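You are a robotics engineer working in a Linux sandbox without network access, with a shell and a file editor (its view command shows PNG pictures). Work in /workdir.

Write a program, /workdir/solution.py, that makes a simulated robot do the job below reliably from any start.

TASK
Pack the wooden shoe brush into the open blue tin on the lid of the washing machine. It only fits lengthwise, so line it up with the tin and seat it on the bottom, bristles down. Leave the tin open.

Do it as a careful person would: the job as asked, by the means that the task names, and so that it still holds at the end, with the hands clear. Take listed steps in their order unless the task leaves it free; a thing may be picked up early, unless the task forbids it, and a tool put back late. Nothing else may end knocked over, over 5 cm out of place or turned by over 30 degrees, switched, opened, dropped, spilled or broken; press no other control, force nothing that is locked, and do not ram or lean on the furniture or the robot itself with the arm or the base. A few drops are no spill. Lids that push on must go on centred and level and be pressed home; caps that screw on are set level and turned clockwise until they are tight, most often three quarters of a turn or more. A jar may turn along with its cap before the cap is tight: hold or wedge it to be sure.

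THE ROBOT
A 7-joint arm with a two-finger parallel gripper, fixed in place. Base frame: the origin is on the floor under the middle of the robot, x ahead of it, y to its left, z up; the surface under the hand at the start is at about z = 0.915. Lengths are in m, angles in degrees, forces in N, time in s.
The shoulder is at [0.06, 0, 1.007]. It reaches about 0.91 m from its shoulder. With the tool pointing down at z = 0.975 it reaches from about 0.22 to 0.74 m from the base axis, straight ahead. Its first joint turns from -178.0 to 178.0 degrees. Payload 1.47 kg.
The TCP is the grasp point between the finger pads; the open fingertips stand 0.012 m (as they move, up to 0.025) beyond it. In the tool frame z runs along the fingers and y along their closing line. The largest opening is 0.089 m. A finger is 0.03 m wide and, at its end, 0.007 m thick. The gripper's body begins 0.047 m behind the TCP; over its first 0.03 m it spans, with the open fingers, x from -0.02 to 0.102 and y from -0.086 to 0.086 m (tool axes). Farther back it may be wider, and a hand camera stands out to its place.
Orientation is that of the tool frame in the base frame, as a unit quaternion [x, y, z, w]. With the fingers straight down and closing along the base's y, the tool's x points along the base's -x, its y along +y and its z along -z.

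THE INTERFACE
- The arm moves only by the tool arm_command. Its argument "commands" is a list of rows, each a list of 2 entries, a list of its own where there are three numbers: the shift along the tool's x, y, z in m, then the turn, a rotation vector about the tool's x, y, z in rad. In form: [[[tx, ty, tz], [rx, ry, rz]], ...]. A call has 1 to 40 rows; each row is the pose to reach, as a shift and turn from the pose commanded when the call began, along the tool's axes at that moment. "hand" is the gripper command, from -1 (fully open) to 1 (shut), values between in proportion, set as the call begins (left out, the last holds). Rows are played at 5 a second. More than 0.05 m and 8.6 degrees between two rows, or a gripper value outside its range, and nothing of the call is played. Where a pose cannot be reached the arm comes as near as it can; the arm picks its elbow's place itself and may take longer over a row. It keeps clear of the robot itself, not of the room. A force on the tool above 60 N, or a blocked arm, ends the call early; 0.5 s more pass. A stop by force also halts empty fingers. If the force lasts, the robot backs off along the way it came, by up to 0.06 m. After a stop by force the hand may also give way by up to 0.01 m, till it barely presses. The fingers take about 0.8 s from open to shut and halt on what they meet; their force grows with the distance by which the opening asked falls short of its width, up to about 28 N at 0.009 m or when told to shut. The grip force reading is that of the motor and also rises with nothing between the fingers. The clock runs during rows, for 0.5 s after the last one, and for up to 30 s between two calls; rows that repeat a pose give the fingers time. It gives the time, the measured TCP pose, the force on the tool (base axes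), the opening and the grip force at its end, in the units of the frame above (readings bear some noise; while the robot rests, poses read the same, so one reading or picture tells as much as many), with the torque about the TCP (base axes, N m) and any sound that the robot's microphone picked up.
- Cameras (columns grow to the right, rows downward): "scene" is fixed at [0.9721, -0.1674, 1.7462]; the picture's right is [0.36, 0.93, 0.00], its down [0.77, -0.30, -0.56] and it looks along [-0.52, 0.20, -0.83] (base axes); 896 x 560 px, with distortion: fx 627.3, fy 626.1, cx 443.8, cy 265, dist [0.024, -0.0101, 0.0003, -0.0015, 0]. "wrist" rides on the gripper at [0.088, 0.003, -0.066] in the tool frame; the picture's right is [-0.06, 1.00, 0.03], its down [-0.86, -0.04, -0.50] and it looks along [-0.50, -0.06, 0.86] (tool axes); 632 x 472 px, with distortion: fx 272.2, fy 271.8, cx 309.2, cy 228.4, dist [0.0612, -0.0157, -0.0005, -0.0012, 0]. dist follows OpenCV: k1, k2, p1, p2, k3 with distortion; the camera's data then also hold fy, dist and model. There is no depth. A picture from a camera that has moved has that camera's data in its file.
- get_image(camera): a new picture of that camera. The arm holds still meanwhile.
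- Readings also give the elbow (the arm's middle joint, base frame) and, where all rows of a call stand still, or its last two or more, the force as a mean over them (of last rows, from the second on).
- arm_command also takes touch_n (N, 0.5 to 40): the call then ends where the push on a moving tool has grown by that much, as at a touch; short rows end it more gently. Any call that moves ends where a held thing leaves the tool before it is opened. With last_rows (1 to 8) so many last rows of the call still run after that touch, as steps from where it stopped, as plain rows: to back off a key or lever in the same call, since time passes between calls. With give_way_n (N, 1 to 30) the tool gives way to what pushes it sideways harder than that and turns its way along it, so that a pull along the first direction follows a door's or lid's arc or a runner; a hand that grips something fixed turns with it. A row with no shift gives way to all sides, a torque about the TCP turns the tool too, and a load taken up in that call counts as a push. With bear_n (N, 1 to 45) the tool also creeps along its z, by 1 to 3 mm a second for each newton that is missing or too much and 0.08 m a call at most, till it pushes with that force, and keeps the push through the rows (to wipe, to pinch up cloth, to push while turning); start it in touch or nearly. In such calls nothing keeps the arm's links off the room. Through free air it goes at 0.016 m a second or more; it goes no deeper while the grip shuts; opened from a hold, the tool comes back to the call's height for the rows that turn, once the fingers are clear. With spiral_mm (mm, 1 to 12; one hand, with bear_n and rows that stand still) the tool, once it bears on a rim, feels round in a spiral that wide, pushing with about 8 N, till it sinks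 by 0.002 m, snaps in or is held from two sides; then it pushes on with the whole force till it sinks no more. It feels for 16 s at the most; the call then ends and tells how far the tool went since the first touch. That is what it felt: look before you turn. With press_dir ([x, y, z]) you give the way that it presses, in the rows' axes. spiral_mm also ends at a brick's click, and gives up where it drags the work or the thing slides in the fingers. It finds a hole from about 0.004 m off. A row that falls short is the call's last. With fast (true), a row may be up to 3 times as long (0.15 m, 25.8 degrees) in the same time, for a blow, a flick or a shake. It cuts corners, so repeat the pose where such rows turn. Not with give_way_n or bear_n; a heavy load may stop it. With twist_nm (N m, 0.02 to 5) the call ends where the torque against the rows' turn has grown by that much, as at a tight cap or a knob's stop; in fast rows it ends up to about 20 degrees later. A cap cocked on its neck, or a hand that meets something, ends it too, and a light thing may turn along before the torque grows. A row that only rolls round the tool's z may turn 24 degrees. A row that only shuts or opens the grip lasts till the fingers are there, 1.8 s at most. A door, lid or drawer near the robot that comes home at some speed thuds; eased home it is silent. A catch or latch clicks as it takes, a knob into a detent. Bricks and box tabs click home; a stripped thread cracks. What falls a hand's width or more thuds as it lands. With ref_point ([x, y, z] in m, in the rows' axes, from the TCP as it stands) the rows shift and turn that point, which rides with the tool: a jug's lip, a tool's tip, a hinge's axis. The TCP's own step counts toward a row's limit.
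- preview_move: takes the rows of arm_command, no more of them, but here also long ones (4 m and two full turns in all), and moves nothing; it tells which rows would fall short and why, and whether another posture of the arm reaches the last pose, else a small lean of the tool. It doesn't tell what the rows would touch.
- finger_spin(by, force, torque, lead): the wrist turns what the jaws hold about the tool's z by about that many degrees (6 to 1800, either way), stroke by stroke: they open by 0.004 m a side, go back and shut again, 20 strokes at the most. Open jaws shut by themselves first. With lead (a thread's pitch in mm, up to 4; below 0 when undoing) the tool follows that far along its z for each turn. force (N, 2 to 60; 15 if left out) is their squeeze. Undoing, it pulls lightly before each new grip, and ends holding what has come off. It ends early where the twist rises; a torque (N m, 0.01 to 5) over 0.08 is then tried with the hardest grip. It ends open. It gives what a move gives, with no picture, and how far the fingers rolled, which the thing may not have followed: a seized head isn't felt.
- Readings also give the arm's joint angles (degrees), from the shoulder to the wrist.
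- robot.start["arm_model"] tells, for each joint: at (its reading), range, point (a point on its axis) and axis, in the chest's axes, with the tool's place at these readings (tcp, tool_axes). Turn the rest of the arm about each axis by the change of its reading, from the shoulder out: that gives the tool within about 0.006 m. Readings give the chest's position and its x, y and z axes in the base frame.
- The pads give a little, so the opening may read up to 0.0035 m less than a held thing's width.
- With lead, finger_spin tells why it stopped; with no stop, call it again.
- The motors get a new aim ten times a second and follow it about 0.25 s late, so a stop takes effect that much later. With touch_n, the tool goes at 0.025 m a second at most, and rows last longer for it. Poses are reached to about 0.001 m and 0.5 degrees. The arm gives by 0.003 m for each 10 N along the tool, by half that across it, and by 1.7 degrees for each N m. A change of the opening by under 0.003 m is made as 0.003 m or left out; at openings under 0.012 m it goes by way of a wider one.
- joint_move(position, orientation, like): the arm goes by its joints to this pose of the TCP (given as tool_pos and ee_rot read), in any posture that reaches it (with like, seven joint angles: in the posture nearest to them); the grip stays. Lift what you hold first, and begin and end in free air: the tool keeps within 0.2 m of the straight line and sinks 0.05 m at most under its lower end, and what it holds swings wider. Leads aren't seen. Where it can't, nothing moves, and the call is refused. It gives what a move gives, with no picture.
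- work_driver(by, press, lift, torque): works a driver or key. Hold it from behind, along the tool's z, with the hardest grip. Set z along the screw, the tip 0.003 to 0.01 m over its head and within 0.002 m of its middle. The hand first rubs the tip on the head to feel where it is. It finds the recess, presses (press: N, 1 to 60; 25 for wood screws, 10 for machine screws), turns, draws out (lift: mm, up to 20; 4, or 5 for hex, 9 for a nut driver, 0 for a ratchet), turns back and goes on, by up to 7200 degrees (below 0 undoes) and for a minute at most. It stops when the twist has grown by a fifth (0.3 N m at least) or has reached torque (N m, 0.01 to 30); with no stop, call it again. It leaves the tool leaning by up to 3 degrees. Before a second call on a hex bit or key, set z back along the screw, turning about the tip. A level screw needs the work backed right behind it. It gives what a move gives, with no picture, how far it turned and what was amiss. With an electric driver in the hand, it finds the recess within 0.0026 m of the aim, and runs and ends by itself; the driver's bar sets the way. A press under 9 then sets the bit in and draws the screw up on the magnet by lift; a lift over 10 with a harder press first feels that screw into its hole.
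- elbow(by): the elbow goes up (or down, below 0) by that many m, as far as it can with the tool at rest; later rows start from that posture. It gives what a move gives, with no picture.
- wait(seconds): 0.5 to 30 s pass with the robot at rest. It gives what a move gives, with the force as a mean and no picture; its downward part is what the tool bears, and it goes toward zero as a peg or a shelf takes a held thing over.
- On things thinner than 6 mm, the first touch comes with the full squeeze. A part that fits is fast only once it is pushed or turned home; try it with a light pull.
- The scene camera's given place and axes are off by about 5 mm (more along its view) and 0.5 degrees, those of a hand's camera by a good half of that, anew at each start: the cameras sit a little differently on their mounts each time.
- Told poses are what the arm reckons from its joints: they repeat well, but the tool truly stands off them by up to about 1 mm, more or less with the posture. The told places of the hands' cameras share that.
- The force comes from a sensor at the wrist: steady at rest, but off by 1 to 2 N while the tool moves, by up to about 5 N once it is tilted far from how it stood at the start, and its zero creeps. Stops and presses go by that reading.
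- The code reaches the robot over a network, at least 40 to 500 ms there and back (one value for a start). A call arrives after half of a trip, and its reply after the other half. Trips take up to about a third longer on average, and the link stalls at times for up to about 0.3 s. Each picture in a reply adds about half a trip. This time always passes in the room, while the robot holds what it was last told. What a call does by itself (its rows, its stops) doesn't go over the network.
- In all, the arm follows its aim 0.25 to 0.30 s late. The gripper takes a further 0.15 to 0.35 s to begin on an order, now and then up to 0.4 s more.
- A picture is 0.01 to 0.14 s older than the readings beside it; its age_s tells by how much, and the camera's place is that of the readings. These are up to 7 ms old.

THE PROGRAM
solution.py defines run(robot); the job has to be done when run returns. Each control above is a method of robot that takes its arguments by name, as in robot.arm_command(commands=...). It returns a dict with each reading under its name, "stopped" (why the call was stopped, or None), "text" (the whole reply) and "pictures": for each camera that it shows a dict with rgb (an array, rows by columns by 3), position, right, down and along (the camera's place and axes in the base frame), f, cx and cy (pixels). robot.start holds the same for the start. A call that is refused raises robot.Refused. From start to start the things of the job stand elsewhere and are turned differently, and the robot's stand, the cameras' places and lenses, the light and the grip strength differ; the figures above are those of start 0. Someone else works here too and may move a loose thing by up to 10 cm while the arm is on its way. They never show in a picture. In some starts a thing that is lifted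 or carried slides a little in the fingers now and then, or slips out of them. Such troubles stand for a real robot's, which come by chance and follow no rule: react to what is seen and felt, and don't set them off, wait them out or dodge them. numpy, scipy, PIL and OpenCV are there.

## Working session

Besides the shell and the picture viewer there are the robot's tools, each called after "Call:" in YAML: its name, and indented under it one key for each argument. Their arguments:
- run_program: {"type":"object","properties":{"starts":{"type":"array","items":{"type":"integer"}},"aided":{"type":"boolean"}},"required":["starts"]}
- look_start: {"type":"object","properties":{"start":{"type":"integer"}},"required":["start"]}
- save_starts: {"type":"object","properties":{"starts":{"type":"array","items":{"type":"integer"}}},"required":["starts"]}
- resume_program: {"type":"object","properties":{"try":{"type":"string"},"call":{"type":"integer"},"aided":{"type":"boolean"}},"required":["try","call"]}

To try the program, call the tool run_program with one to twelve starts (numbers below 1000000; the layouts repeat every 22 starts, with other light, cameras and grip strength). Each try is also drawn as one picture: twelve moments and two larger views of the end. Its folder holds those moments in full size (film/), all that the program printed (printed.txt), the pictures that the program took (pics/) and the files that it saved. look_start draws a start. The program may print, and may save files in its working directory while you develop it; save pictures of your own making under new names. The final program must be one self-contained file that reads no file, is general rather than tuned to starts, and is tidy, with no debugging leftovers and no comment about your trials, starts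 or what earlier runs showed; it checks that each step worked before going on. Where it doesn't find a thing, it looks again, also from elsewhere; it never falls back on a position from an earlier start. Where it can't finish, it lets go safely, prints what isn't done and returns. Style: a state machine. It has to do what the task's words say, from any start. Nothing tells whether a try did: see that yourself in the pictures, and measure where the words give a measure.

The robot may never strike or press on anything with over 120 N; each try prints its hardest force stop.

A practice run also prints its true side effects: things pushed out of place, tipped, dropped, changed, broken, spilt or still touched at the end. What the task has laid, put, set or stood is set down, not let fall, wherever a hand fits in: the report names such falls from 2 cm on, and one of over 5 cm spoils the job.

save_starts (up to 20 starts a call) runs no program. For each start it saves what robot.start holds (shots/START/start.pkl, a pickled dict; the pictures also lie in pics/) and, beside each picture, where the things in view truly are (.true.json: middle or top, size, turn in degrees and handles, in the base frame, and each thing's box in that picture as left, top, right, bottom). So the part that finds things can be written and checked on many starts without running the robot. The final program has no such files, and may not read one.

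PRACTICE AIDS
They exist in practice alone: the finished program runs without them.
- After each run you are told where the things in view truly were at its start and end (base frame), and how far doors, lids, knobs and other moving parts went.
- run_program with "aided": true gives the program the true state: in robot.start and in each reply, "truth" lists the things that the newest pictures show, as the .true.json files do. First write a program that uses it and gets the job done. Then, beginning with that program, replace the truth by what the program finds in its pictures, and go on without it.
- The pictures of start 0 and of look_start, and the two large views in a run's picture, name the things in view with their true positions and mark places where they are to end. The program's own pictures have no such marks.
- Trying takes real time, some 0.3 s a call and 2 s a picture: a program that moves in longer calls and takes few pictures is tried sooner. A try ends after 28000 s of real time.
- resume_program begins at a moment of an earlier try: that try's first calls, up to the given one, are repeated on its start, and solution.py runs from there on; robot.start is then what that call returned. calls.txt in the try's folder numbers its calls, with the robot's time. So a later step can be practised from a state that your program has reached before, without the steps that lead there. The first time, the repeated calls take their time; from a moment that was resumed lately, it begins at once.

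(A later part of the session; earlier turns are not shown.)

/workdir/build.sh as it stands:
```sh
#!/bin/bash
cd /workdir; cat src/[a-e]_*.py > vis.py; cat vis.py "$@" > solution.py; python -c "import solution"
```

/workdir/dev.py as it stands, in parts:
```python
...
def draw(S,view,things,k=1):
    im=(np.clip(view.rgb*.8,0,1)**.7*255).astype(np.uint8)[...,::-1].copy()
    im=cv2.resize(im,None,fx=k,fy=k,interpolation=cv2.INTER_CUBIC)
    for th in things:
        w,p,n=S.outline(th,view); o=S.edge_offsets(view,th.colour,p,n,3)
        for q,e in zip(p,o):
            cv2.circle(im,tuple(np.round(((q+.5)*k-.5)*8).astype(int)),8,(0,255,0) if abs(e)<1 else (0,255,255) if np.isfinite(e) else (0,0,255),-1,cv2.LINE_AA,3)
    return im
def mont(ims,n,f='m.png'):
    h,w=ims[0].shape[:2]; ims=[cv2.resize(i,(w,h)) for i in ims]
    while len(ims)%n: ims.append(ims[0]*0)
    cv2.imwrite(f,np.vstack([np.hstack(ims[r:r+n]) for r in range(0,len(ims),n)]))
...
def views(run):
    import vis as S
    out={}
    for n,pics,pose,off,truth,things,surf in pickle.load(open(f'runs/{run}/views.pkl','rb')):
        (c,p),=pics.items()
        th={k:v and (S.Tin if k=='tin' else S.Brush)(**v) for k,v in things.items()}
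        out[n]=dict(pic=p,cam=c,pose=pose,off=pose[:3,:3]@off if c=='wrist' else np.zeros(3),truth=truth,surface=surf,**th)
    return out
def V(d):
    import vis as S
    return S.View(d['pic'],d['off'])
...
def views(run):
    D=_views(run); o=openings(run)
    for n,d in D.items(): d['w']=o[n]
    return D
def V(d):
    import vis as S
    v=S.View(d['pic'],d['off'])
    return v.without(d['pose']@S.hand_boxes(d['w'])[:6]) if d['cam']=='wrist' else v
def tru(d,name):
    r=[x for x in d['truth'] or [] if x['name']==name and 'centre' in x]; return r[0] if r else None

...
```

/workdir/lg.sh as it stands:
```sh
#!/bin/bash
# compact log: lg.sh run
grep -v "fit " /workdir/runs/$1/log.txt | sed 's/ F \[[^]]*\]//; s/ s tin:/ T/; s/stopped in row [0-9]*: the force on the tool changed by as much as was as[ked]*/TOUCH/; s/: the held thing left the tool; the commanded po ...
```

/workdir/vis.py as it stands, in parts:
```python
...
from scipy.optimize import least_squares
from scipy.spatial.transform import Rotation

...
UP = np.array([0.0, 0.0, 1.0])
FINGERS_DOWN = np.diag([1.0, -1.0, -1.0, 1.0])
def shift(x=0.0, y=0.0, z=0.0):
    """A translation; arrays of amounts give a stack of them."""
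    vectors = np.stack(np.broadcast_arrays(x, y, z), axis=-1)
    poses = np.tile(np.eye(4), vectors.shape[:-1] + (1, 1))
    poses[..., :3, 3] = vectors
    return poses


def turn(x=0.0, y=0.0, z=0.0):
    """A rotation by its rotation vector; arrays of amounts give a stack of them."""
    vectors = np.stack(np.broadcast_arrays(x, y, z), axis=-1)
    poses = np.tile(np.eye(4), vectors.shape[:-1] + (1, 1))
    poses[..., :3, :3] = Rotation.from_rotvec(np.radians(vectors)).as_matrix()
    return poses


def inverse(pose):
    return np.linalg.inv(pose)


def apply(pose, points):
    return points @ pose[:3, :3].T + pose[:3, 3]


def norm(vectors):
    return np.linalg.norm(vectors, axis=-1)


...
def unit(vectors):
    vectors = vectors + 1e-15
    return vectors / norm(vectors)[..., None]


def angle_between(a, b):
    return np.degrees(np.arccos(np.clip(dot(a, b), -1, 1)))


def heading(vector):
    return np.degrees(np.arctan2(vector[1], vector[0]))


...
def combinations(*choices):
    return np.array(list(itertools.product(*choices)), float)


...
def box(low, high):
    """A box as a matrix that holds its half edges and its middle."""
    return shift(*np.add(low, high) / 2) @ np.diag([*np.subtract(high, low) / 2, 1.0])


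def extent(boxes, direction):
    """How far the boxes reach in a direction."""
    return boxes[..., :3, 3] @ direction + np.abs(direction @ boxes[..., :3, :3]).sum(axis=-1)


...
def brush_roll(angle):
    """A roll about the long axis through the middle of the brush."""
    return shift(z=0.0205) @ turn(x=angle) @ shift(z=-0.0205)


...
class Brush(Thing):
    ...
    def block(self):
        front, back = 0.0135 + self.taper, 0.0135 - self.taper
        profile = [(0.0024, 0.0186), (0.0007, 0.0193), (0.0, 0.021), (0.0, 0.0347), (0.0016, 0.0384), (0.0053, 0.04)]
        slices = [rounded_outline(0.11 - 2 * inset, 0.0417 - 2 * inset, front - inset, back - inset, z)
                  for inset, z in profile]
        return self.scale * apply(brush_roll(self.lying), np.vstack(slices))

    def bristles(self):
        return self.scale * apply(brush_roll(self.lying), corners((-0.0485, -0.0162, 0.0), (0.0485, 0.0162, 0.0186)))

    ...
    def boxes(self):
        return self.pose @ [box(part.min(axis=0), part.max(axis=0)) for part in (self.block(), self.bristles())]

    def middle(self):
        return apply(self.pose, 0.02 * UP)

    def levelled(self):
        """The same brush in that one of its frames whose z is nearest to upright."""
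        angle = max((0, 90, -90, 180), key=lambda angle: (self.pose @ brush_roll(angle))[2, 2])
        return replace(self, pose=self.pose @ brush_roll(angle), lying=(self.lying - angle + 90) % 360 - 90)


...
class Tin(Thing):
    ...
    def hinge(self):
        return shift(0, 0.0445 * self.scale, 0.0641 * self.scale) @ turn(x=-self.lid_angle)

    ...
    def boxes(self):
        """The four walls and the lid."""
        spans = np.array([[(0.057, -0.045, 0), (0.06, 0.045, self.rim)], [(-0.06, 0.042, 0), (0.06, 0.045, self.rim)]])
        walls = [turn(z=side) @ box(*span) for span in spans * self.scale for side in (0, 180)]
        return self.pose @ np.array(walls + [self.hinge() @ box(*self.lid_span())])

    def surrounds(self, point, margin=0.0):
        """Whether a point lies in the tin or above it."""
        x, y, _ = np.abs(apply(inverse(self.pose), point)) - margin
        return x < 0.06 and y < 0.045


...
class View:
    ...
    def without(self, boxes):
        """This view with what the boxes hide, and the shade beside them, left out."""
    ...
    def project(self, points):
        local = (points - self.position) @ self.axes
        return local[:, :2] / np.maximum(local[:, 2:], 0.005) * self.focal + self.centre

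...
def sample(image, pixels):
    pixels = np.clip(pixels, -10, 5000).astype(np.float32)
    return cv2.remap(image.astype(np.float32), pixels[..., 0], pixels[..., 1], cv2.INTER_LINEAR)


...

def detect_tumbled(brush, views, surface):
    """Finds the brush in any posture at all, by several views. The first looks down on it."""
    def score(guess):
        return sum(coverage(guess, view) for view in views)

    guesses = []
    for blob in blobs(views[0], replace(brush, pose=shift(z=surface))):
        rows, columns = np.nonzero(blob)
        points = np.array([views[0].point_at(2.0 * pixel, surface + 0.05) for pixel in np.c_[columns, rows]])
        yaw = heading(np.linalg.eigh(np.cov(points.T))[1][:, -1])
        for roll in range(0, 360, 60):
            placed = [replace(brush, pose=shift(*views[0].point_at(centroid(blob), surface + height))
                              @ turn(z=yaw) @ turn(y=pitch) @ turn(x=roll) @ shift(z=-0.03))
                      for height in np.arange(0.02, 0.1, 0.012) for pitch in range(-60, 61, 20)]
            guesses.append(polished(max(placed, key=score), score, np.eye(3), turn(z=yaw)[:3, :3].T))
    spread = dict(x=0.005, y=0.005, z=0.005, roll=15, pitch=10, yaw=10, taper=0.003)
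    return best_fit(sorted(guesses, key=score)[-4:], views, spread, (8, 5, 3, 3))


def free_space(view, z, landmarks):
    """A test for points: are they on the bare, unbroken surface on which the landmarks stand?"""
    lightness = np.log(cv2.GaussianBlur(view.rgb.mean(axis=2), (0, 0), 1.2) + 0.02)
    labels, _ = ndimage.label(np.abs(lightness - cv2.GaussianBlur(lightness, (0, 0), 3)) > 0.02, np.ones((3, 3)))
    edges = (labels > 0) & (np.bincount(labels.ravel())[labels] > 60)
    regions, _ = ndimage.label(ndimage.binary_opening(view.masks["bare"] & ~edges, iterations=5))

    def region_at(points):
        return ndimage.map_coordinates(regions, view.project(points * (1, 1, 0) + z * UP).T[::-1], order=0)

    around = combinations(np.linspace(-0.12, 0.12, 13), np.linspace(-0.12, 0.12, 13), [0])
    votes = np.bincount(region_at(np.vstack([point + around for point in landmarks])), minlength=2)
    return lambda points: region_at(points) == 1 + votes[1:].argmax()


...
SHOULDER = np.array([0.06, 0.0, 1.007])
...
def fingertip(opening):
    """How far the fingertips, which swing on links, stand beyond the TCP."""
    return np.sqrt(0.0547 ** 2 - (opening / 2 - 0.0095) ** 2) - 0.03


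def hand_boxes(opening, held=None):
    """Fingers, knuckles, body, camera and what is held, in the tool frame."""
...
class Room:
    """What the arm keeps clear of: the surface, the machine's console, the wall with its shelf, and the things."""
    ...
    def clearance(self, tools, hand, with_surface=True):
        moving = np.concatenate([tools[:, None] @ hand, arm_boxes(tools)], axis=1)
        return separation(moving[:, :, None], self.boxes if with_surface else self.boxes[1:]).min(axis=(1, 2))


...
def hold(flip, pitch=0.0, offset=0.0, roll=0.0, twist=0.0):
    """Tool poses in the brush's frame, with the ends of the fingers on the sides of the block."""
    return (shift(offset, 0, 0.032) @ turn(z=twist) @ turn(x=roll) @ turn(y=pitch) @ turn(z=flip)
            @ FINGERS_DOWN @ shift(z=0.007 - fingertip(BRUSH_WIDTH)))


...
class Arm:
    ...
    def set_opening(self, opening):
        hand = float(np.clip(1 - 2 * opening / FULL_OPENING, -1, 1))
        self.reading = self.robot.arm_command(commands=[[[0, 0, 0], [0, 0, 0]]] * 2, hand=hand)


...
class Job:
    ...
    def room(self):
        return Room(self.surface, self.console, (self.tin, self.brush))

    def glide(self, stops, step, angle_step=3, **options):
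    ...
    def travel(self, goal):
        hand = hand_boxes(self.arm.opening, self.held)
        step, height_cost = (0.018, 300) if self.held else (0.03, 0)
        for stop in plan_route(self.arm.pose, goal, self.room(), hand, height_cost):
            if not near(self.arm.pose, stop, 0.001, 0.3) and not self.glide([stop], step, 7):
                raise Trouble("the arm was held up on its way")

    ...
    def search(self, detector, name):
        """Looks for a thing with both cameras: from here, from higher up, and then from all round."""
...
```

```bash
cd /workdir && cat > slips.py <<'E'
import re,glob,numpy as np,sys
for f in sorted(glob.glob('runs/*/log.txt')):
    T=open(f).read()
    if 'left the tool' not in T or f<'runs/'+(sys.argv[1] if len(sys.argv)>1 else ''): continue
    held=False; out=[]; prev=None
    for l in T.split('\n'):
        m=re.match(r'\s+(\d+) t(\d+) (\d+)r (\{.*\})? \[(\S+) (\S+) (\S+) .*?\] w (\S+)',l)
        if not m: continue
        t=int(m[2]); p=np.array([float(m[i]) for i in(5,6,7)]); w=float(m[8]); o=m[4] or ''
        if held:
            d+=np.linalg.norm(p-prev)
            if 'left the tool' in l or w<.02: out.append(f"SLIP d{d:.2f} t{t-t0} ({re.search('row .?.?',l) and re.search('row .?.?',l)[0]}/{m[3]})"); held=False
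            elif 'hand' in o and "'hand': 1.0" not in o: out.append(f'ok d{d:.2f} t{t-t0}'); held=False
        elif "'hand': 1.0" in o and w>.027: held=True; d=0; t0=t
        prev=p
    print(f[5:-8],' | '.join(out), f'| end d{d:.2f} t{t-t0}' if held else '')
E
python slips.py
```

```text
006_start13 SLIP d0.24 t6 (row 12/12) | SLIP d0.14 t5 (row 6:/7) | SLIP d0.12 t4 (row 6:/8) 
007_start15 ok d0.24 t13 | SLIP d0.03 t2 (row 6:/6) | SLIP d0.26 t7 (row 5:/7) | SLIP d0.15 t5 (row 7:/7) | ok d0.35 t22 
008_start12 SLIP d0.20 t6 (row 1:/5) | SLIP d0.35 t12 (row 2:/5) | end d0.54 t18
010_start12 ok d0.57 t13 | SLIP d0.10 t4 (row 4:/4) | ok d0.69 t21 | SLIP d0.21 t6 (row 5:/7) | ok d0.15 t12 | SLIP d0.03 t2 (row 6:/6) 
```

```bash
cd /workdir && ./lg.sh 011_start9 | sed -n '/STATE recover/,$p' | head -8 | cut -c1-200; cat > exp3.py <<'E'

def _tb(j,name='shoe brush'):
    for cam in (None,'wrist','scene'):
        r=j.arm.reading if cam is None else j.robot.get_image(camera=cam)
        t=[t for t in r['truth'] if t['name']==name and 'centre' in t]
        if t: return t[0]
def setup(j):
    j.trail=[]; j.run=lambda:None
    t=_tb(j,'laces tin'); j.surface=t['foot_top_z'][0]; j.tin=Tin(shift(*t['centre'][:2],j.surface)@turn(z=t['yaw'])); T=j.tin.pose
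    def show(s):
        b=_tb(j); r=j.arm.reading; print(s,'brush',np.round(apply(inverse(T),np.array(b['centre']))*1e3),b['tilt'],'tip',np.round(apply(inverse(T)@j.arm.pose,fingertip(0)*UP)*1e3),'F',np.round(np.array(r['force'])@T[:3,:3],1),'tin',np.round(apply(inverse(T),np.array(_tb(j,'laces tin')['centre']))*1e3)[:2],(r['stopped'] or '')[:40])
    j.arm.set_opening(0); c=apply(inverse(T),np.array(_tb(j)['centre']))
    flip=0 if T[:3,0]@(T[:3,3]-SHOULDER)>0 else 180
    tip=lambda y,z,lean: T@shift(0,y,z)@turn(x=lean)@turn(z=flip)@FINGERS_DOWN@shift(z=-fingertip(0))
    y0=c[1]+U0
    j.travel(tip(y0-.005,.085,10)); j.glide([tip(y0,.055,10),tip(y0,.03,10)],.002,touch_n=2); show('touch')
    for k in range(1,6):
        z=apply(inverse(T)@j.arm.pose,fingertip(0)*UP)[2]
        j.glide([tip(y0-.0095*k,z,10-2*k)],.0012,bear_n=BEAR); show(k)
    j.glide([shift(z=.05)@j.arm.pose],.005); show('up')
U0=0.0; BEAR=3
E
./build.sh hook.py exp3.py
```

```text
STATE recover
   30 t40 1r {'touch_n': 8} [0.5653 -0.2274 1.0941 yaw -45.0 tilt 10.2] w 0.0 j [-19, 7, -5, 91, 1, 72, 20]   brush:[0.587, -0.215] z0.935 y133.0 t90 T[0.572, -0.228] z0.931 y-44.0 t0
STATE find_tin
   31 t42 4r  [0.5194 -0.2675 1.1401 yaw -30.2 tilt 30.2] w 0.0 j [-21, -12, -8, 113, -3, 49, 2]   brush:[0.587, -0.215] z0.935 y133.0 t90 T[0.572, -0.228] z0.931 y-44.0 t0
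   32 t44 2r {'hand': -1.0} [0.5196 -0.2674 1.1406 yaw -30.2 tilt 30.2] w 0.0888 j [-21, -12, -8, 113, -3, 49, 2]   brush:[0.587, -0.215] z0.935 y133.0 t90 T[0.572, -0.228] z0.931 y-44.0 t0
   34 t46 5r  [0.5139 -0.1403 1.1395 yaw -17.0 tilt 30.0] w 0.0888 j [-15, -23, -2, 122, -1, 50, 1]   brush:[0.587, -0.215] z0.935 y133.0 t90 T[0.572, -0.228] z0.931 y-44.0 t0
STATE find_brush
   36 t48 3r  [0.5158 -0.2062 1.1397 yaw -24.6 tilt 29.9] w 0.0888 j [-18, -18, -5, 118, -2, 50, 2]   brush:[0.587, -0.215] z0.935 y133.0 t90 T[0.572, -0.228] z0.931 y-44.0 t0
```

Call:
resume_program:
  try: "011_start9"
  call: 36
  aided: true

```text
start 9: the program ran to its end; ended at 71 s after 9 calls; force stops 0; side effects: none; picture: runs/012_start9/film.png
truly, at the start (base frame, m): shoe brush middle [0.515, -0.053, 0.951], turned 117.0 degrees; laces tin top [0.572, -0.228, 0.933], turned -44.0 degrees; lint bin lid middle [0.212, -0.521, 1.197], turned to -0.0 degrees (shut 0.0, open 88.0)
truly, at the end (base frame, m): shoe brush middle [0.561, -0.242, 0.956], turned 135.0 degrees; laces tin top [0.573, -0.228, 0.933], turned -44.0 degrees; laces tin lid middle [0.616, -0.184, 1.038], turned to 110.0 degrees (shut 0.0, open 110.0); laces tin middle [0.573, -0.228, 0.961], turned -44.0 degrees; open polish tin middle [0.703, -0.235, 0.938], turned -2.0 degrees; washer lid middle [0.708, -0.136, 0.925], turned to -0.0 degrees (shut 0.0, open 100.0)
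truly, parts that move: lint bin lid turns from 0 (shut) to 88 (open) degrees: -0 at the start, -0 to -0 on the way, -0 at the end; laces tin lid turns from 0 (shut) to 110 (open) degrees: 110 at the start, 110 to 110 on the way, 110 at the end; washer lid turns from 0 (shut) to 100 (open) degrees: -0 at the start, -0 to -0 on the way, -0 at the end
touch brush [ 1. 20. 25.] 90 tip [-0. 20. 46.] F [-0.7  0.3 -0.1] tin [-0.  0.] stopped in row 22: the force on the tool
1 brush [ 2. 16. 25.] 78 tip [ 1. 10. 46.] F [-1.4  0.2  3. ] tin [1. 1.] 
2 brush [ 2.  8. 25.] 77 tip [ 0.  1. 46.] F [-0.5  0.8  3. ] tin [1. 1.] 
3 brush [ 2. -2. 25.] 77 tip [-0. -9. 46.] F [-0.8  0.9  4. ] tin [1. 1.] 
4 brush [  2. -11.  25.] 77 tip [ -0. -17.  46.] F [-1.2  0.9  4.1] tin [1. 1.] 
5 brush [  2. -18.  25.] 77 tip [ -1. -28.  45.] F [-1.3  1.2  2.9] tin [1. 1.] 
up brush [  2. -18.  25.] 77 tip [ -0. -28.  94.] F [-0.1  0.4 -0.5] tin [1. 1.] 
 t=71
```

```bash
cd /workdir && python - <<'E'
s=open('src/c_vision.py').read()
a=s.index('def detect_tumbled'); b=s.index('def free_space')
s=s[:a]+'''def agreement(brush, tin, view):
    """A function that tells how much of the brush, in m², would show in its right colours at each of many poses."""
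    points, normals, is_wood, area = brush.skin()
    wood, dark = view.masks["wood"], view.masks["dark"]
    beside_tin = view.without(tin.pose @ [box((-0.06, -0.045, 0), (0.06, 0.045, tin.rim))]).valid
    rewards = [np.where(dark, np.where(beside_tin, 0.8, 0.25), -1), np.where(wood, 1, np.where(dark, -0.5, -1))]
    rewards = np.array([cv2.GaussianBlur(reward * view.valid, (0, 0), 1.5) for reward in rewards])
    last_pixel = np.array(wood.shape[::-1]) - 1

    def measure(poses):
        spots, facing = (vectors @ poses[:, :3, :3].transpose(0, 2, 1) for vectors in (points, normals))
        spots += poses[:, None, :3, 3]
        share = np.einsum("ijk,ijk->ij", facing, unit(view.position - spots))
        pose, point = np.nonzero(share > 0)
        spots = spots[pose, point]
        column, row = np.clip(np.round(view.project(spots)), 0, last_pixel).astype(int).T
        gains = share[pose, point] * rewards[is_wood[point], row, column] * ~tin.hides(spots, view.position)
        return area * np.bincount(pose, gains, len(poses))

    return measure


def detect_tumbled(views, tin):
    """Finds the brush at the tin in any posture at all, by letting many random guesses improve and compete."""
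    brush, random = Brush(np.eye(4)), np.random.default_rng(0)
    measures = [agreement(brush, tin, view) for view in views]

    def score(middles):
        poses = middles @ shift(z=-0.02)
        sunk = np.maximum(tin.pose[2, 3] + extent(poses[:, None] @ brush.boxes(), -UP).max(axis=1) - 0.005, 0)
        return np.mean([measure(poses) for measure in measures], axis=0) - 0.1 * sunk

    places = apply(tin.pose, random.uniform((-0.15, -0.14, 0.02), (0.15, 0.14, 0.085), (20000, 3)))
    votes = sum(sample(cv2.blur(view.masks["wood"] * 1.0, (25, 25)), view.project(places)[None])[0] ** 0.5 for view in views)
    middles = shift(*random.choice(places[np.argsort(-votes)[:600]], 3000).T)
    middles[:, :3, :3] = Rotation.random(len(middles), random).as_matrix()
    scores = score(middles)
    for step in np.geomspace(0.006, 0.0003, 100):
        keep = np.argsort(-scores)[:max(int(0.88 * len(scores)), 30)]
        keep = np.resize(keep[:10], 30) if step < 0.001 else keep
        middles, scores = middles[keep], scores[keep]
        moves = random.normal(0, step, (6, len(middles)))
        trials = middles @ shift(*moves[:3]) @ turn(*moves[3:] * [[3000], [1500], [1500]])
        trial_scores = score(trials)
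        better = trial_scores > scores
        middles[better], scores[better] = trials[better], trial_scores[better]
    best = replace(brush, pose=middles[scores.argmax()] @ shift(z=-0.02))
    detect_tumbled.score = scores.max()
    return best.levelled() if scores.max() > 0.0006 else None


'''+s[b:]
open('src/c_vision.py','w').write(s)
s=open('src/b_models.py').read()
s=s.replace('''    def middle(self):''','''    def skin(self, count=400):
        """Evenly spread points on its outside: places, normals, 1 for wood or 0 for bristles, and the area of each."""
        points = qmc.Halton(3, scramble=False).random(count)
        triangles, normals, is_wood = [], [], []
        for wooden, part in enumerate((self.bristles(), self.block())):
            hull = ConvexHull(part)
            triangles += list(part[hull.simplices])
            normals += list(hull.equations[:, :3])
            is_wood += [wooden] * len(hull.simplices)
        a, b, c = np.transpose(triangles, (1, 0, 2))
        areas = np.cumsum(norm(np.cross(b - a, c - a))) / 2
        face = np.searchsorted(areas, points[:, 0] * areas[-1])
        u, v = np.sqrt(points[:, 1:2]), points[:, 2:]
        points = (1 - u) * a[face] + u * (1 - v) * b[face] + u * v * c[face]
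        outside = np.any(np.abs(points - 0.0186 * UP) > (0.0485, 0.0162, 1e-6), axis=1)
        return points[outside], np.array(normals)[face[outside]], np.array(is_wood)[face[outside]], areas[-1] / count

    def middle(self):''')
s=s.replace('''    def surrounds(self''','''    def hides(self, points, eye):
        """Whether a wall or the lid stands between each point and an eye above them."""
        def crossing(frame):
            local, origin = apply(inverse(frame), points), apply(inverse(frame), eye)
            share = local[:, 2:] / (local[:, 2:] - origin[2])
            return local.T[:2], (local + (origin - local) * share).T[:2], local[:, 2] * origin[2] < 0

        def within_rim(x, y):
            return (np.abs(x) < 0.0585) & (np.abs(y) < 0.0435)

        place, at_rim, below_rim = crossing(self.pose @ shift(z=self.rim))
        _, (x, y), behind_lid = crossing(self.pose @ self.hinge())
        return (below_rim & (within_rim(*place) != within_rim(*at_rim))) | (behind_lid & within_rim(x, y + 0.049))

    def surrounds(self''')
open('src/b_models.py','w').write(s)
s=open('src/a_geometry.py').read()
s=s.replace('from scipy.spatial.transform import Rotation','from scipy.spatial import ConvexHull\nfrom scipy.spatial.transform import Rotation\nfrom scipy.stats import qmc')
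open('src/a_geometry.py','w').write(s)
E
cat src/[a-e]_*.py > vis.py
cat >> dev.py <<'E'
def wire(S,v,b,c,k=2,size=330):
    im=draw(S,v,[],k)
    if b:
        for part,col in ((b.block(),(0,255,0)),(b.bristles(),(0,0,255))):
            cv2.polylines(im,[cv2.convexHull((((v.project(S.apply(b.pose,part))+.5)*k-.5)*8).astype(np.int32))],True,col,1,cv2.LINE_AA,3)
    c=v.project(np.array(c)[None])[0]
    return cv2.getRectSubPix(im,(size,size),(k*float(c[0]),k*float(c[1])))
E
cat > t9.py <<'E'
from dev import *
import vis as S, time
from vis import *
np.set_printoptions(precision=1,suppress=True)
ims=[]
for r,n0 in (('010_start10',28),('010_start16',28),('010_start20',27),('011_start9',29),('011_start4',28),('011_start6',33),('011_start11',36)):
    D=views(r); ns=[n for n in D if n>n0 and D[n]['cam']=='wrist'][2:5]
    vs=[V(D[n]) for n in ns]; tin=D[ns[-1]]['tin']; t0=time.time(); b=detect_tumbled(vs,tin); t=tru(D[ns[0]],'shoe brush')
    o=f'{r} score {detect_tumbled.score*1e3:.2f} {time.time()-t0:.1f}s '
    if b: o+=f"err {(b.middle()-t['centre'])*1e3} tilt {angle_between((b.pose@brush_roll(b.lying))[:3,2],UP):.0f}/{t['tilt']} yaw {heading(b.pose[:3,0]):.0f}/{t['yaw']} lying {b.lying}"
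    print(o)
    ims+=[wire(S,v,b,tin.pose[:3,3]+[0,0,.05]) for v in vs[1:]]
mont(ims[:12],4)
E
python t9.py
```

```text
010_start10 score 1.06 2.6s err [-183.3   22.7   38.7] tilt 56/136 yaw 29/-43.0 lying 0
010_start16 score 2.80 2.7s err [-2.5 -0.5 -5.2] tilt 52/55 yaw 176/-5.0 lying 0
010_start20 score 1.38 2.6s err [-158.9  -15.7   -6.7] tilt 101/90 yaw 9/33.0 lying -90
011_start9 score 2.24 2.6s err [-1.3 -1.8 -4.8] tilt 92/90 yaw 135/133.0 lying 90
011_start4 score 3.78 2.7s err [-0.6 -3.1 -5.3] tilt 6/0 yaw -42/137.0 lying 0
011_start6 score 3.89 2.6s err [ 0.3  2.4 -9. ] tilt 5/0 yaw 98/-84.0 lying 0
011_start11 score 3.76 2.5s err [ 2.9 -0.9 -5. ] tilt 3/0 yaw 0/-180.0 lying 0
```

View /workdir/m.png

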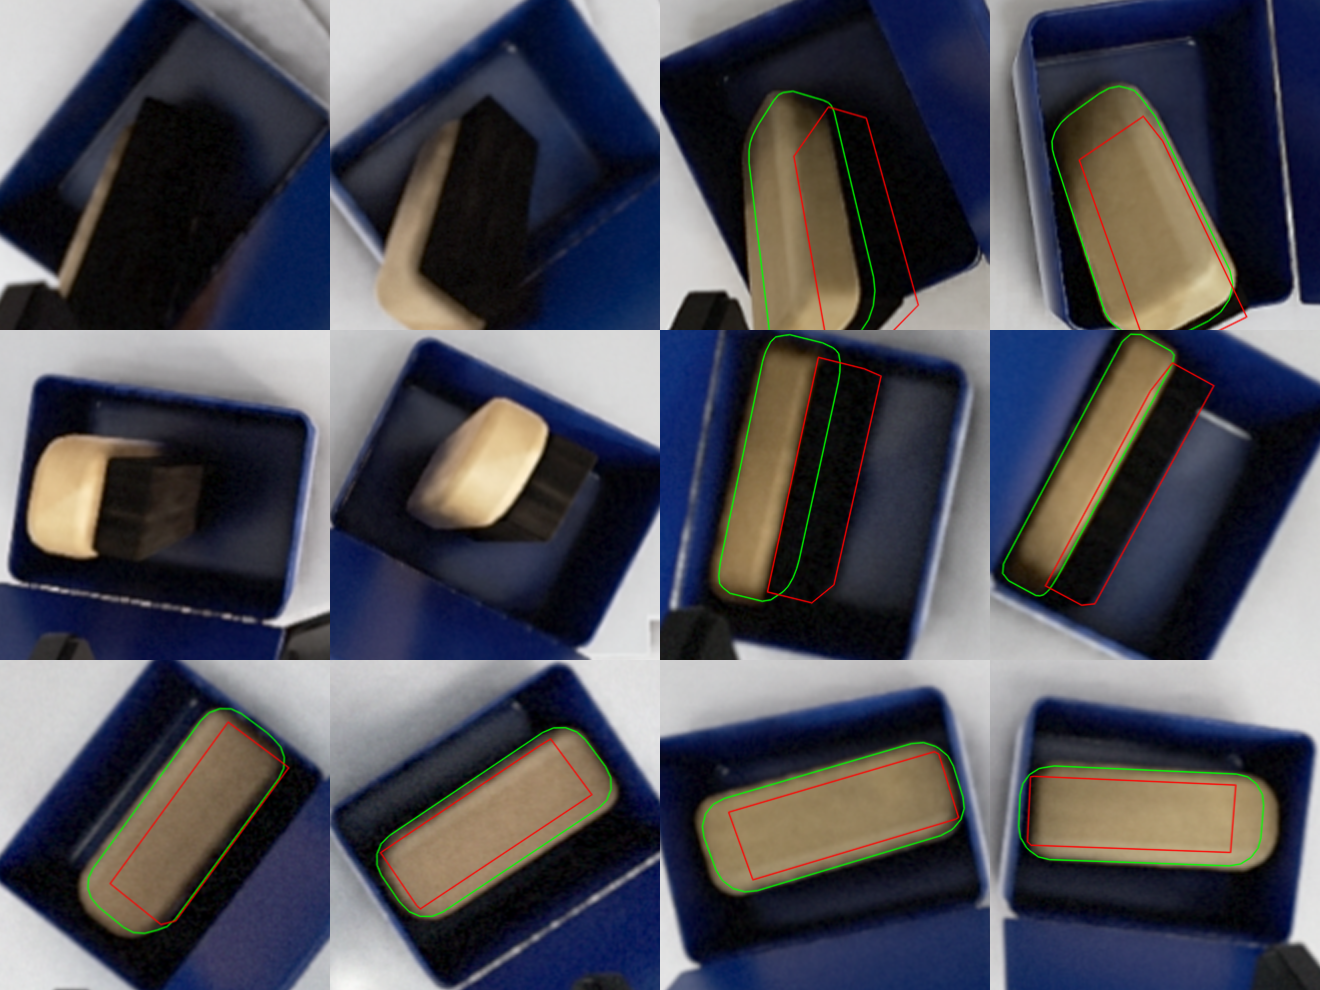

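```bash
cd /workdir && python - <<'E'
s=open('src/c_vision.py').read()
a=s.index('def agreement'); b=s.index('def detect_tumbled')
s=s[:a]+'''def rewards(view, tin):
    """Two maps: how well each pixel bears out bristles, and wood. The room behind the surface bears out neither."""
    wood, dark = view.masks["wood"], view.masks["dark"]
    on_tin = view.valid & ~view.without(tin.pose @ [box((-0.06, -0.045, 0), (0.06, 0.045, tin.rim))]).valid
    background = ndimage.binary_propagation(~view.valid, mask=ndimage.binary_dilation(wood | dark, iterations=2) & ~on_tin)
    maps = [np.where(dark, np.where(on_tin, 0.25, 0.8), -1), np.where(wood, 1, np.where(dark, -0.5, -1))]
    return np.array([cv2.GaussianBlur(np.minimum(values, ~background) * view.valid, (0, 0), 1.5) for values in maps])


def agreement(poses, skin, tin, view, reward):
    """How much of the brush, as a solid angle, would show in its right colours at each of these poses."""
    points, normals, is_wood, area = skin
    spots, facing = (vectors @ poses[:, :3, :3].transpose(0, 2, 1) for vectors in (points, normals))
    spots += poses[:, None, :3, 3]
    toward_eye = np.einsum("ijk,ijk->ij", facing, view.position - spots)
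    pose, point = np.nonzero(toward_eye > 0)
    spots = spots[pose, point]
    sizes = area * toward_eye[pose, point] / norm(view.position - spots) ** 3 * ~tin.hides(spots, view.position)
    column, row = np.clip(np.round(view.project(spots)), 0, np.subtract(view.valid.shape[::-1], 1)).astype(int).T
    return np.bincount(pose, sizes * reward[is_wood[point], row, column], len(poses))


'''+s[b:]
s=s.replace('''    measures = [agreement(brush, tin, view) for view in views]
''','''    skin, evidence = brush.skin(), [(view, rewards(view, tin)) for view in views]
''').replace('''np.mean([measure(poses) for measure in measures], axis=0) - 0.1 * sunk''','''np.mean([agreement(poses, skin, tin, *seen) for seen in evidence], axis=0) - 2 * sunk''')
s=s.replace('''    votes = sum(sample(cv2.blur(view.masks["wood"] * 1.0, (25, 25)), view.project(places)[None])[0] ** 0.5 for view in views)
''','''    votes = sum(sample(cv2.blur(1.0 * (reward[1] > 0.1), (35, 35)), view.project(places)[None])[0].clip(0) ** 0.5
                for view, reward in evidence)
''').replace('scores.max() > 0.0006','scores.max() > 0.008').replace('.max(axis=1) - 0.005, 0)','.max(axis=1) - 0.003, 0)')
open('src/c_vision.py','w').write(s)
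E
cat src/[a-e]_*.py > vis.py; python t9.py
```

```text
010_start10 score 18.21 2.0s err [-1.3  2.  -0.8] tilt 126/136 yaw 138/-43.0 lying 180
010_start16 score 46.16 2.1s err [-1.  -0.7  1.4] tilt 52/55 yaw 173/-5.0 lying 0
010_start20 score 21.86 2.0s err [-0.9 -1.1  4.4] tilt 87/90 yaw -122/33.0 lying 0
011_start9 score 30.30 2.1s err [-2.  -1.2 -0.8] tilt 92/90 yaw 134/133.0 lying 90
011_start4 score 50.18 2.1s err [-6.3 -6.  12.8] tilt 40/0 yaw -45/137.0 lying 0
011_start6 score 51.44 2.0s err [-0.6 -1.2  5.8] tilt 8/0 yaw -82/-84.0 lying 0
011_start11 score 47.51 2.1s err [-1.6  4.9 11.6] tilt 35/0 yaw 179/-180.0 lying 0
```

```bash
cd /workdir && for w in 0.0 0.1; do sed "s/np.where(on_tin, 0.25, 0.8)/np.where(on_tin, $w, 0.8)/" src/[a-e]_*.py > vis.py; python t9.py; done; python - <<'E'
from dev import *
import vis as S
from vis import *
ims=[]
for r,n0 in (('010_start10',28),('010_start16',28),('011_start4',28),('011_start11',36)):
    D=views(r); ns=[n for n in D if n>n0 and D[n]['cam']=='wrist'][2:5]
    v=V(D[ns[1]]); tin=D[ns[-1]]['tin']; c=v.project(tin.pose[None,:3,3]+[0,0,.05])[0]
    sm=cv2.GaussianBlur(v.rgb,(0,0),1.5); bl=(sm[...,2]-sm[...,0])
    R=rewards(v,tin)
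    for im in ((np.clip(v.rgb*4,0,1)[...,::-1]*255), np.dstack([np.clip(128+bl*2500,0,255)]*3), np.dstack([v.masks['blue']*255,(R[1]+1)*127,(R[0]+1)*127])):
        ims.append(cv2.resize(cv2.getRectSubPix(im.astype(np.uint8),(200,200),tuple(map(float,c))),None,fx=1,fy=1))
mont(ims,6)
E
```

```text
010_start10 score 7.31 2.0s 
010_start16 score 44.11 2.0s err [-2.3  1.6  4.4] tilt 50/55 yaw 174/-5.0 lying 0
010_start20 score 16.89 1.9s err [0.3 3.7 5.8] tilt 81/90 yaw -108/33.0 lying 0
011_start9 score 23.97 2.0s err [-1.  -2.5  0.2] tilt 91/90 yaw 134/133.0 lying 90
011_start4 score 48.36 1.9s err [-1.4 -2.6  4.9] tilt 6/0 yaw -43/137.0 lying 0
011_start6 score 52.01 2.0s err [-1.3  3.3  5.8] tilt 6/0 yaw 97/-84.0 lying 0
011_start11 score 46.77 1.9s err [ 1.7 -0.8  0.6] tilt 3/0 yaw 0/-180.0 lying 0
010_start10 score 11.67 2.0s err [-1.7  1.7 -0.1] tilt 126/136 yaw 137/-43.0 lying 180
010_start16 score 44.84 2.0s err [-1.9  0.2  3.2] tilt 50/55 yaw 173/-5.0 lying 0
010_start20 score 19.10 1.8s err [-1.7 -0.8  5.4] tilt 87/90 yaw -108/33.0 lying 0
011_start9 score 26.48 2.1s err [-1.4 -2.2 -0.2] tilt 92/90 yaw 134/133.0 lying 90
011_start4 score 48.45 2.0s err [-6.  -5.5 10.6] tilt 36/0 yaw -44/137.0 lying 0
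011_start6 score 52.05 2.0s err [-1.2  2.9  6. ] tilt 5/0 yaw 98/-84.0 lying 0
011_start11 score 46.84 2.0s err [-2.6  2.6  7.9] tilt 18/0 yaw 178/-180.0 lying 0
```

View /workdir/m.png

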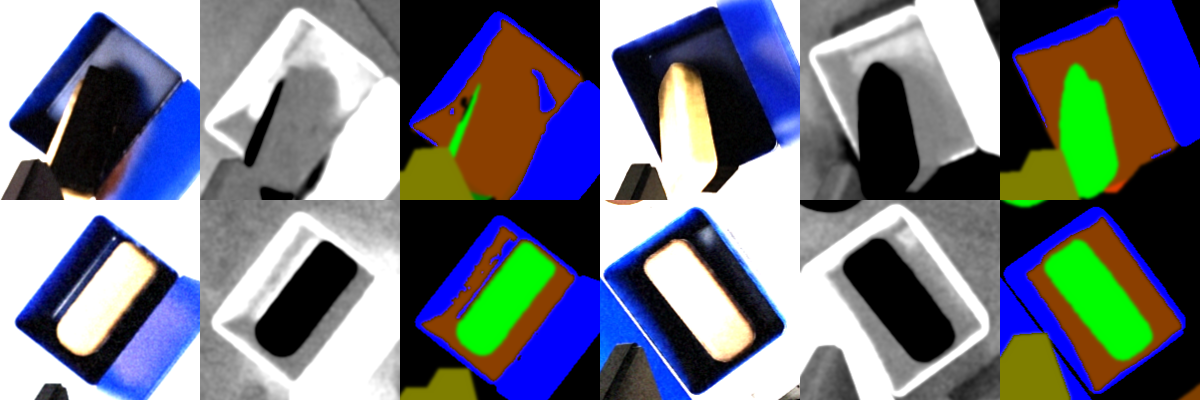

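```bash
cd /workdir && python - <<'E'
s=open('src/c_vision.py').read()
a=s.index('def rewards'); b=s.index('def agreement')
s=s[:a]+'''def rewards(view, tin):
    """Two maps: how well each pixel bears out bristles, and wood. The room behind the surface bears out neither."""
    wood, dark = view.masks["wood"], view.masks["dark"]
    on_tin = view.valid & ~view.without(tin.pose @ [box((-0.055, -0.04, 0), (0.055, 0.04, tin.rim))]).valid
    beside_tin = ndimage.binary_dilation(wood | dark, iterations=2) & ~on_tin
    background = ndimage.binary_propagation(~view.valid, mask=beside_tin)
    warmth = cv2.GaussianBlur(view.rgb[..., 0] - view.rgb[..., 2], (0, 0), 1.5)  # the shade in the tin is bluish
    maps = [np.where(dark, np.where(on_tin, np.clip(0.1 + 50 * warmth, -1, 0.3), 0.8), -1),
            np.where(wood, 1, np.where(dark, np.clip(50 * warmth - 0.9, -1, 0.5), -1))]
    return np.array([cv2.GaussianBlur(np.minimum(values, ~background) * view.valid, (0, 0), 1.5) for values in maps])


'''+s[b:]
a=s.index('def detect_tumbled'); b=s.index('def free_space')
s=s[:a]+'''def evolve(poses, score, steps, survivors):
    """Lets poses change at random and compete. Returns the survivors, the best first."""
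    random, scores = np.random.default_rng(0), score(poses)
    for step in steps:
        moves = random.normal(0, step, (6, len(poses)))
        trials = poses @ shift(*moves[:3]) @ turn(*moves[3:] * [[3000], [1500], [1500]])
        trial_scores = score(trials)
        poses, scores = np.where((trial_scores > scores)[:, None, None], trials, poses), np.maximum(trial_scores, scores)
        keep = np.argsort(-scores)[:max(int(0.88 * len(scores)), survivors)]
        poses, scores = poses[keep], scores[keep]
    return poses


def detect_tumbled(views, tin):
    """Finds the brush at the tin, in any posture at all."""
    brush, to_underside = Brush(np.eye(4)), shift(z=-0.02)
    evidence = [(view, rewards(view, tin)) for view in views]
    coarse, fine = brush.skin(300), brush.skin(2500)

    def shown(middles, skin):
        return np.mean([agreement(middles @ to_underside, skin, tin, *seen) for seen in evidence], axis=0)

    def score(middles, skin):
        """Of poses that look alike, the lowest that doesn't sink into the surface is the likeliest."""
        sunk = tin.pose[2, 3] - ((middles @ to_underside)[:, 2, :3] @ skin[0].T).min(axis=1) - (middles @ to_underside)[:, 2, 3]
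        return shown(middles, skin) - 0.1 * middles[:, 2, 3] - 2 * np.maximum(sunk, 0)

    places = apply(tin.pose, combinations(*[np.arange(-0.15, 0.15, 0.005)] * 2, np.arange(0.02, 0.085, 0.008)))
    votes = sum(sample(cv2.blur(1.0 * (reward[1] > 0.1), (35, 35)), view.project(places)[None])[0].clip(0) ** 0.5
                for view, reward in evidence)
    middles = shift(*np.repeat(places[np.argsort(-votes)[:1000]], 4, axis=0).T)
    middles[:, :3, :3] = Rotation.random(len(middles), 0).as_matrix()
    middles = evolve(middles, partial(score, skin=coarse), np.geomspace(0.006, 0.0015, 80), 40)
    middles = evolve(middles, partial(score, skin=fine), np.geomspace(0.0015, 0.0002, 150), 4)
    detect_tumbled.score = shown(middles[:1], fine)[0]
    return Brush(middles[0] @ to_underside).levelled() if shown(middles[:1], fine) > 0.007 else None


'''+s[b:]
open('src/c_vision.py','w').write(s)
E
cat src/[a-e]_*.py > vis.py; python t9.py
```

```text
010_start10 score 19.35 3.4s err [-1.9  3.2 -3.4] tilt 126/136 yaw -41/-43.0 lying 180
010_start16 score 46.25 3.2s err [-0.8  1.2  0.1] tilt 50/55 yaw 176/-5.0 lying 0
010_start20 score 21.66 3.2s err [-0.3  0.2 -1.5] tilt 89/90 yaw -157/33.0 lying 0
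011_start9 score 27.44 3.1s err [ 2.7  4.5 -2.6] tilt 63/90 yaw -46/133.0 lying -90
011_start4 score 51.24 2.9s err [-3.7 -3.1  3.9] tilt 13/0 yaw -43/137.0 lying 0
011_start6 score 53.31 2.8s err [-0.6  1.2  4.5] tilt 5/0 yaw 97/-84.0 lying 0
011_start11 score 49.38 3.0s err [ 1.2 -1.1  1. ] tilt 3/0 yaw 180/-180.0 lying 0
```

```bash
cd /workdir && python - <<'E'
from vis import *
np.set_printoptions(precision=1,suppress=True,linewidth=200)
tin=Tin(shift(.55,0,.924))
for op in (.048,.052):
 for roll in (6,9,12,15):
  for vert in (0,1):
    o=[]
    for y in np.arange(-.008,.0121,.002):
        b=Brush(tin.pose@shift(0,y,.0045),90); room=Room(.924,.9,[tin,b]); t=b.pose@hold(0,0,0,roll)
        w=shift(z=np.linspace(0,.06,7))@t if vert else t@shift(z=np.linspace(-.06,0,7))
        o.append(room.clearance(w,hand_boxes(op)).min()*1e3)
    print(op,roll,vert,np.array(o))
E
```

```text
0.048 6 0 [ -6.1  -4.2  -2.2  -2.1  -4.   -5.9  -7.7  -9.6 -11.5 -13.4 -15.3]
0.048 6 1 [ -6.1  -4.2  -2.2  -2.1  -4.   -5.9  -7.7  -9.6 -11.5 -13.4 -15.3]
0.048 9 0 [ -7.6  -5.6  -3.6  -1.7   0.3  -1.   -2.9  -4.8  -6.6  -8.5 -10.4]
0.048 9 1 [ -7.6  -5.6  -3.6  -1.7   0.3  -1.   -2.9  -4.8  -6.6  -8.5 -10.4]
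0.048 12 0 [-9.1 -7.2 -5.2 -3.3 -1.3 -0.2  0.9 -0.1 -2.1 -4.1 -6.1]
0.048 12 1 [-9.1 -7.2 -5.2 -3.3 -1.3 -0.2  0.9 -0.1 -2.1 -4.1 -6.1]
0.048 15 0 [-10.7  -8.8  -6.9  -4.9  -3.   -2.8  -1.8  -0.8  -1.5  -3.5  -5.5]
0.048 15 1 [-10.7  -8.8  -6.9  -4.9  -3.   -2.8  -1.8  -0.8  -1.5  -3.5  -5.5]
0.052 6 0 [ -8.1  -6.2  -4.2  -3.6  -5.5  -7.4  -9.3 -11.2 -13.  -14.9 -16.8]
0.052 6 1 [ -8.1  -6.2  -4.2  -3.6  -5.5  -7.4  -9.3 -11.2 -13.  -14.9 -16.8]
0.052 9 0 [ -9.6  -7.6  -5.6  -3.7  -1.7  -2.5  -4.3  -6.2  -8.1 -10.  -11.9]
0.052 9 1 [ -9.6  -7.6  -5.6  -3.7  -1.7  -2.5  -4.3  -6.2  -8.1 -10.  -11.9]
0.052 12 0 [-10.9  -9.2  -7.2  -5.3  -3.3  -1.3  -0.1  -1.9  -3.9  -5.9  -7.9]
0.052 12 1 [-10.9  -9.2  -7.2  -5.3  -3.3  -1.3  -0.1  -1.9  -3.9  -5.9  -7.9]
0.052 15 0 [-11.  -10.8  -8.9  -6.9  -5.   -3.1  -2.8  -1.8  -3.3  -5.3  -7.3]
0.052 15 1 [-11.  -10.8  -8.9  -6.9  -5.   -3.   -2.8  -1.8  -3.3  -5.3  -7.3]
```

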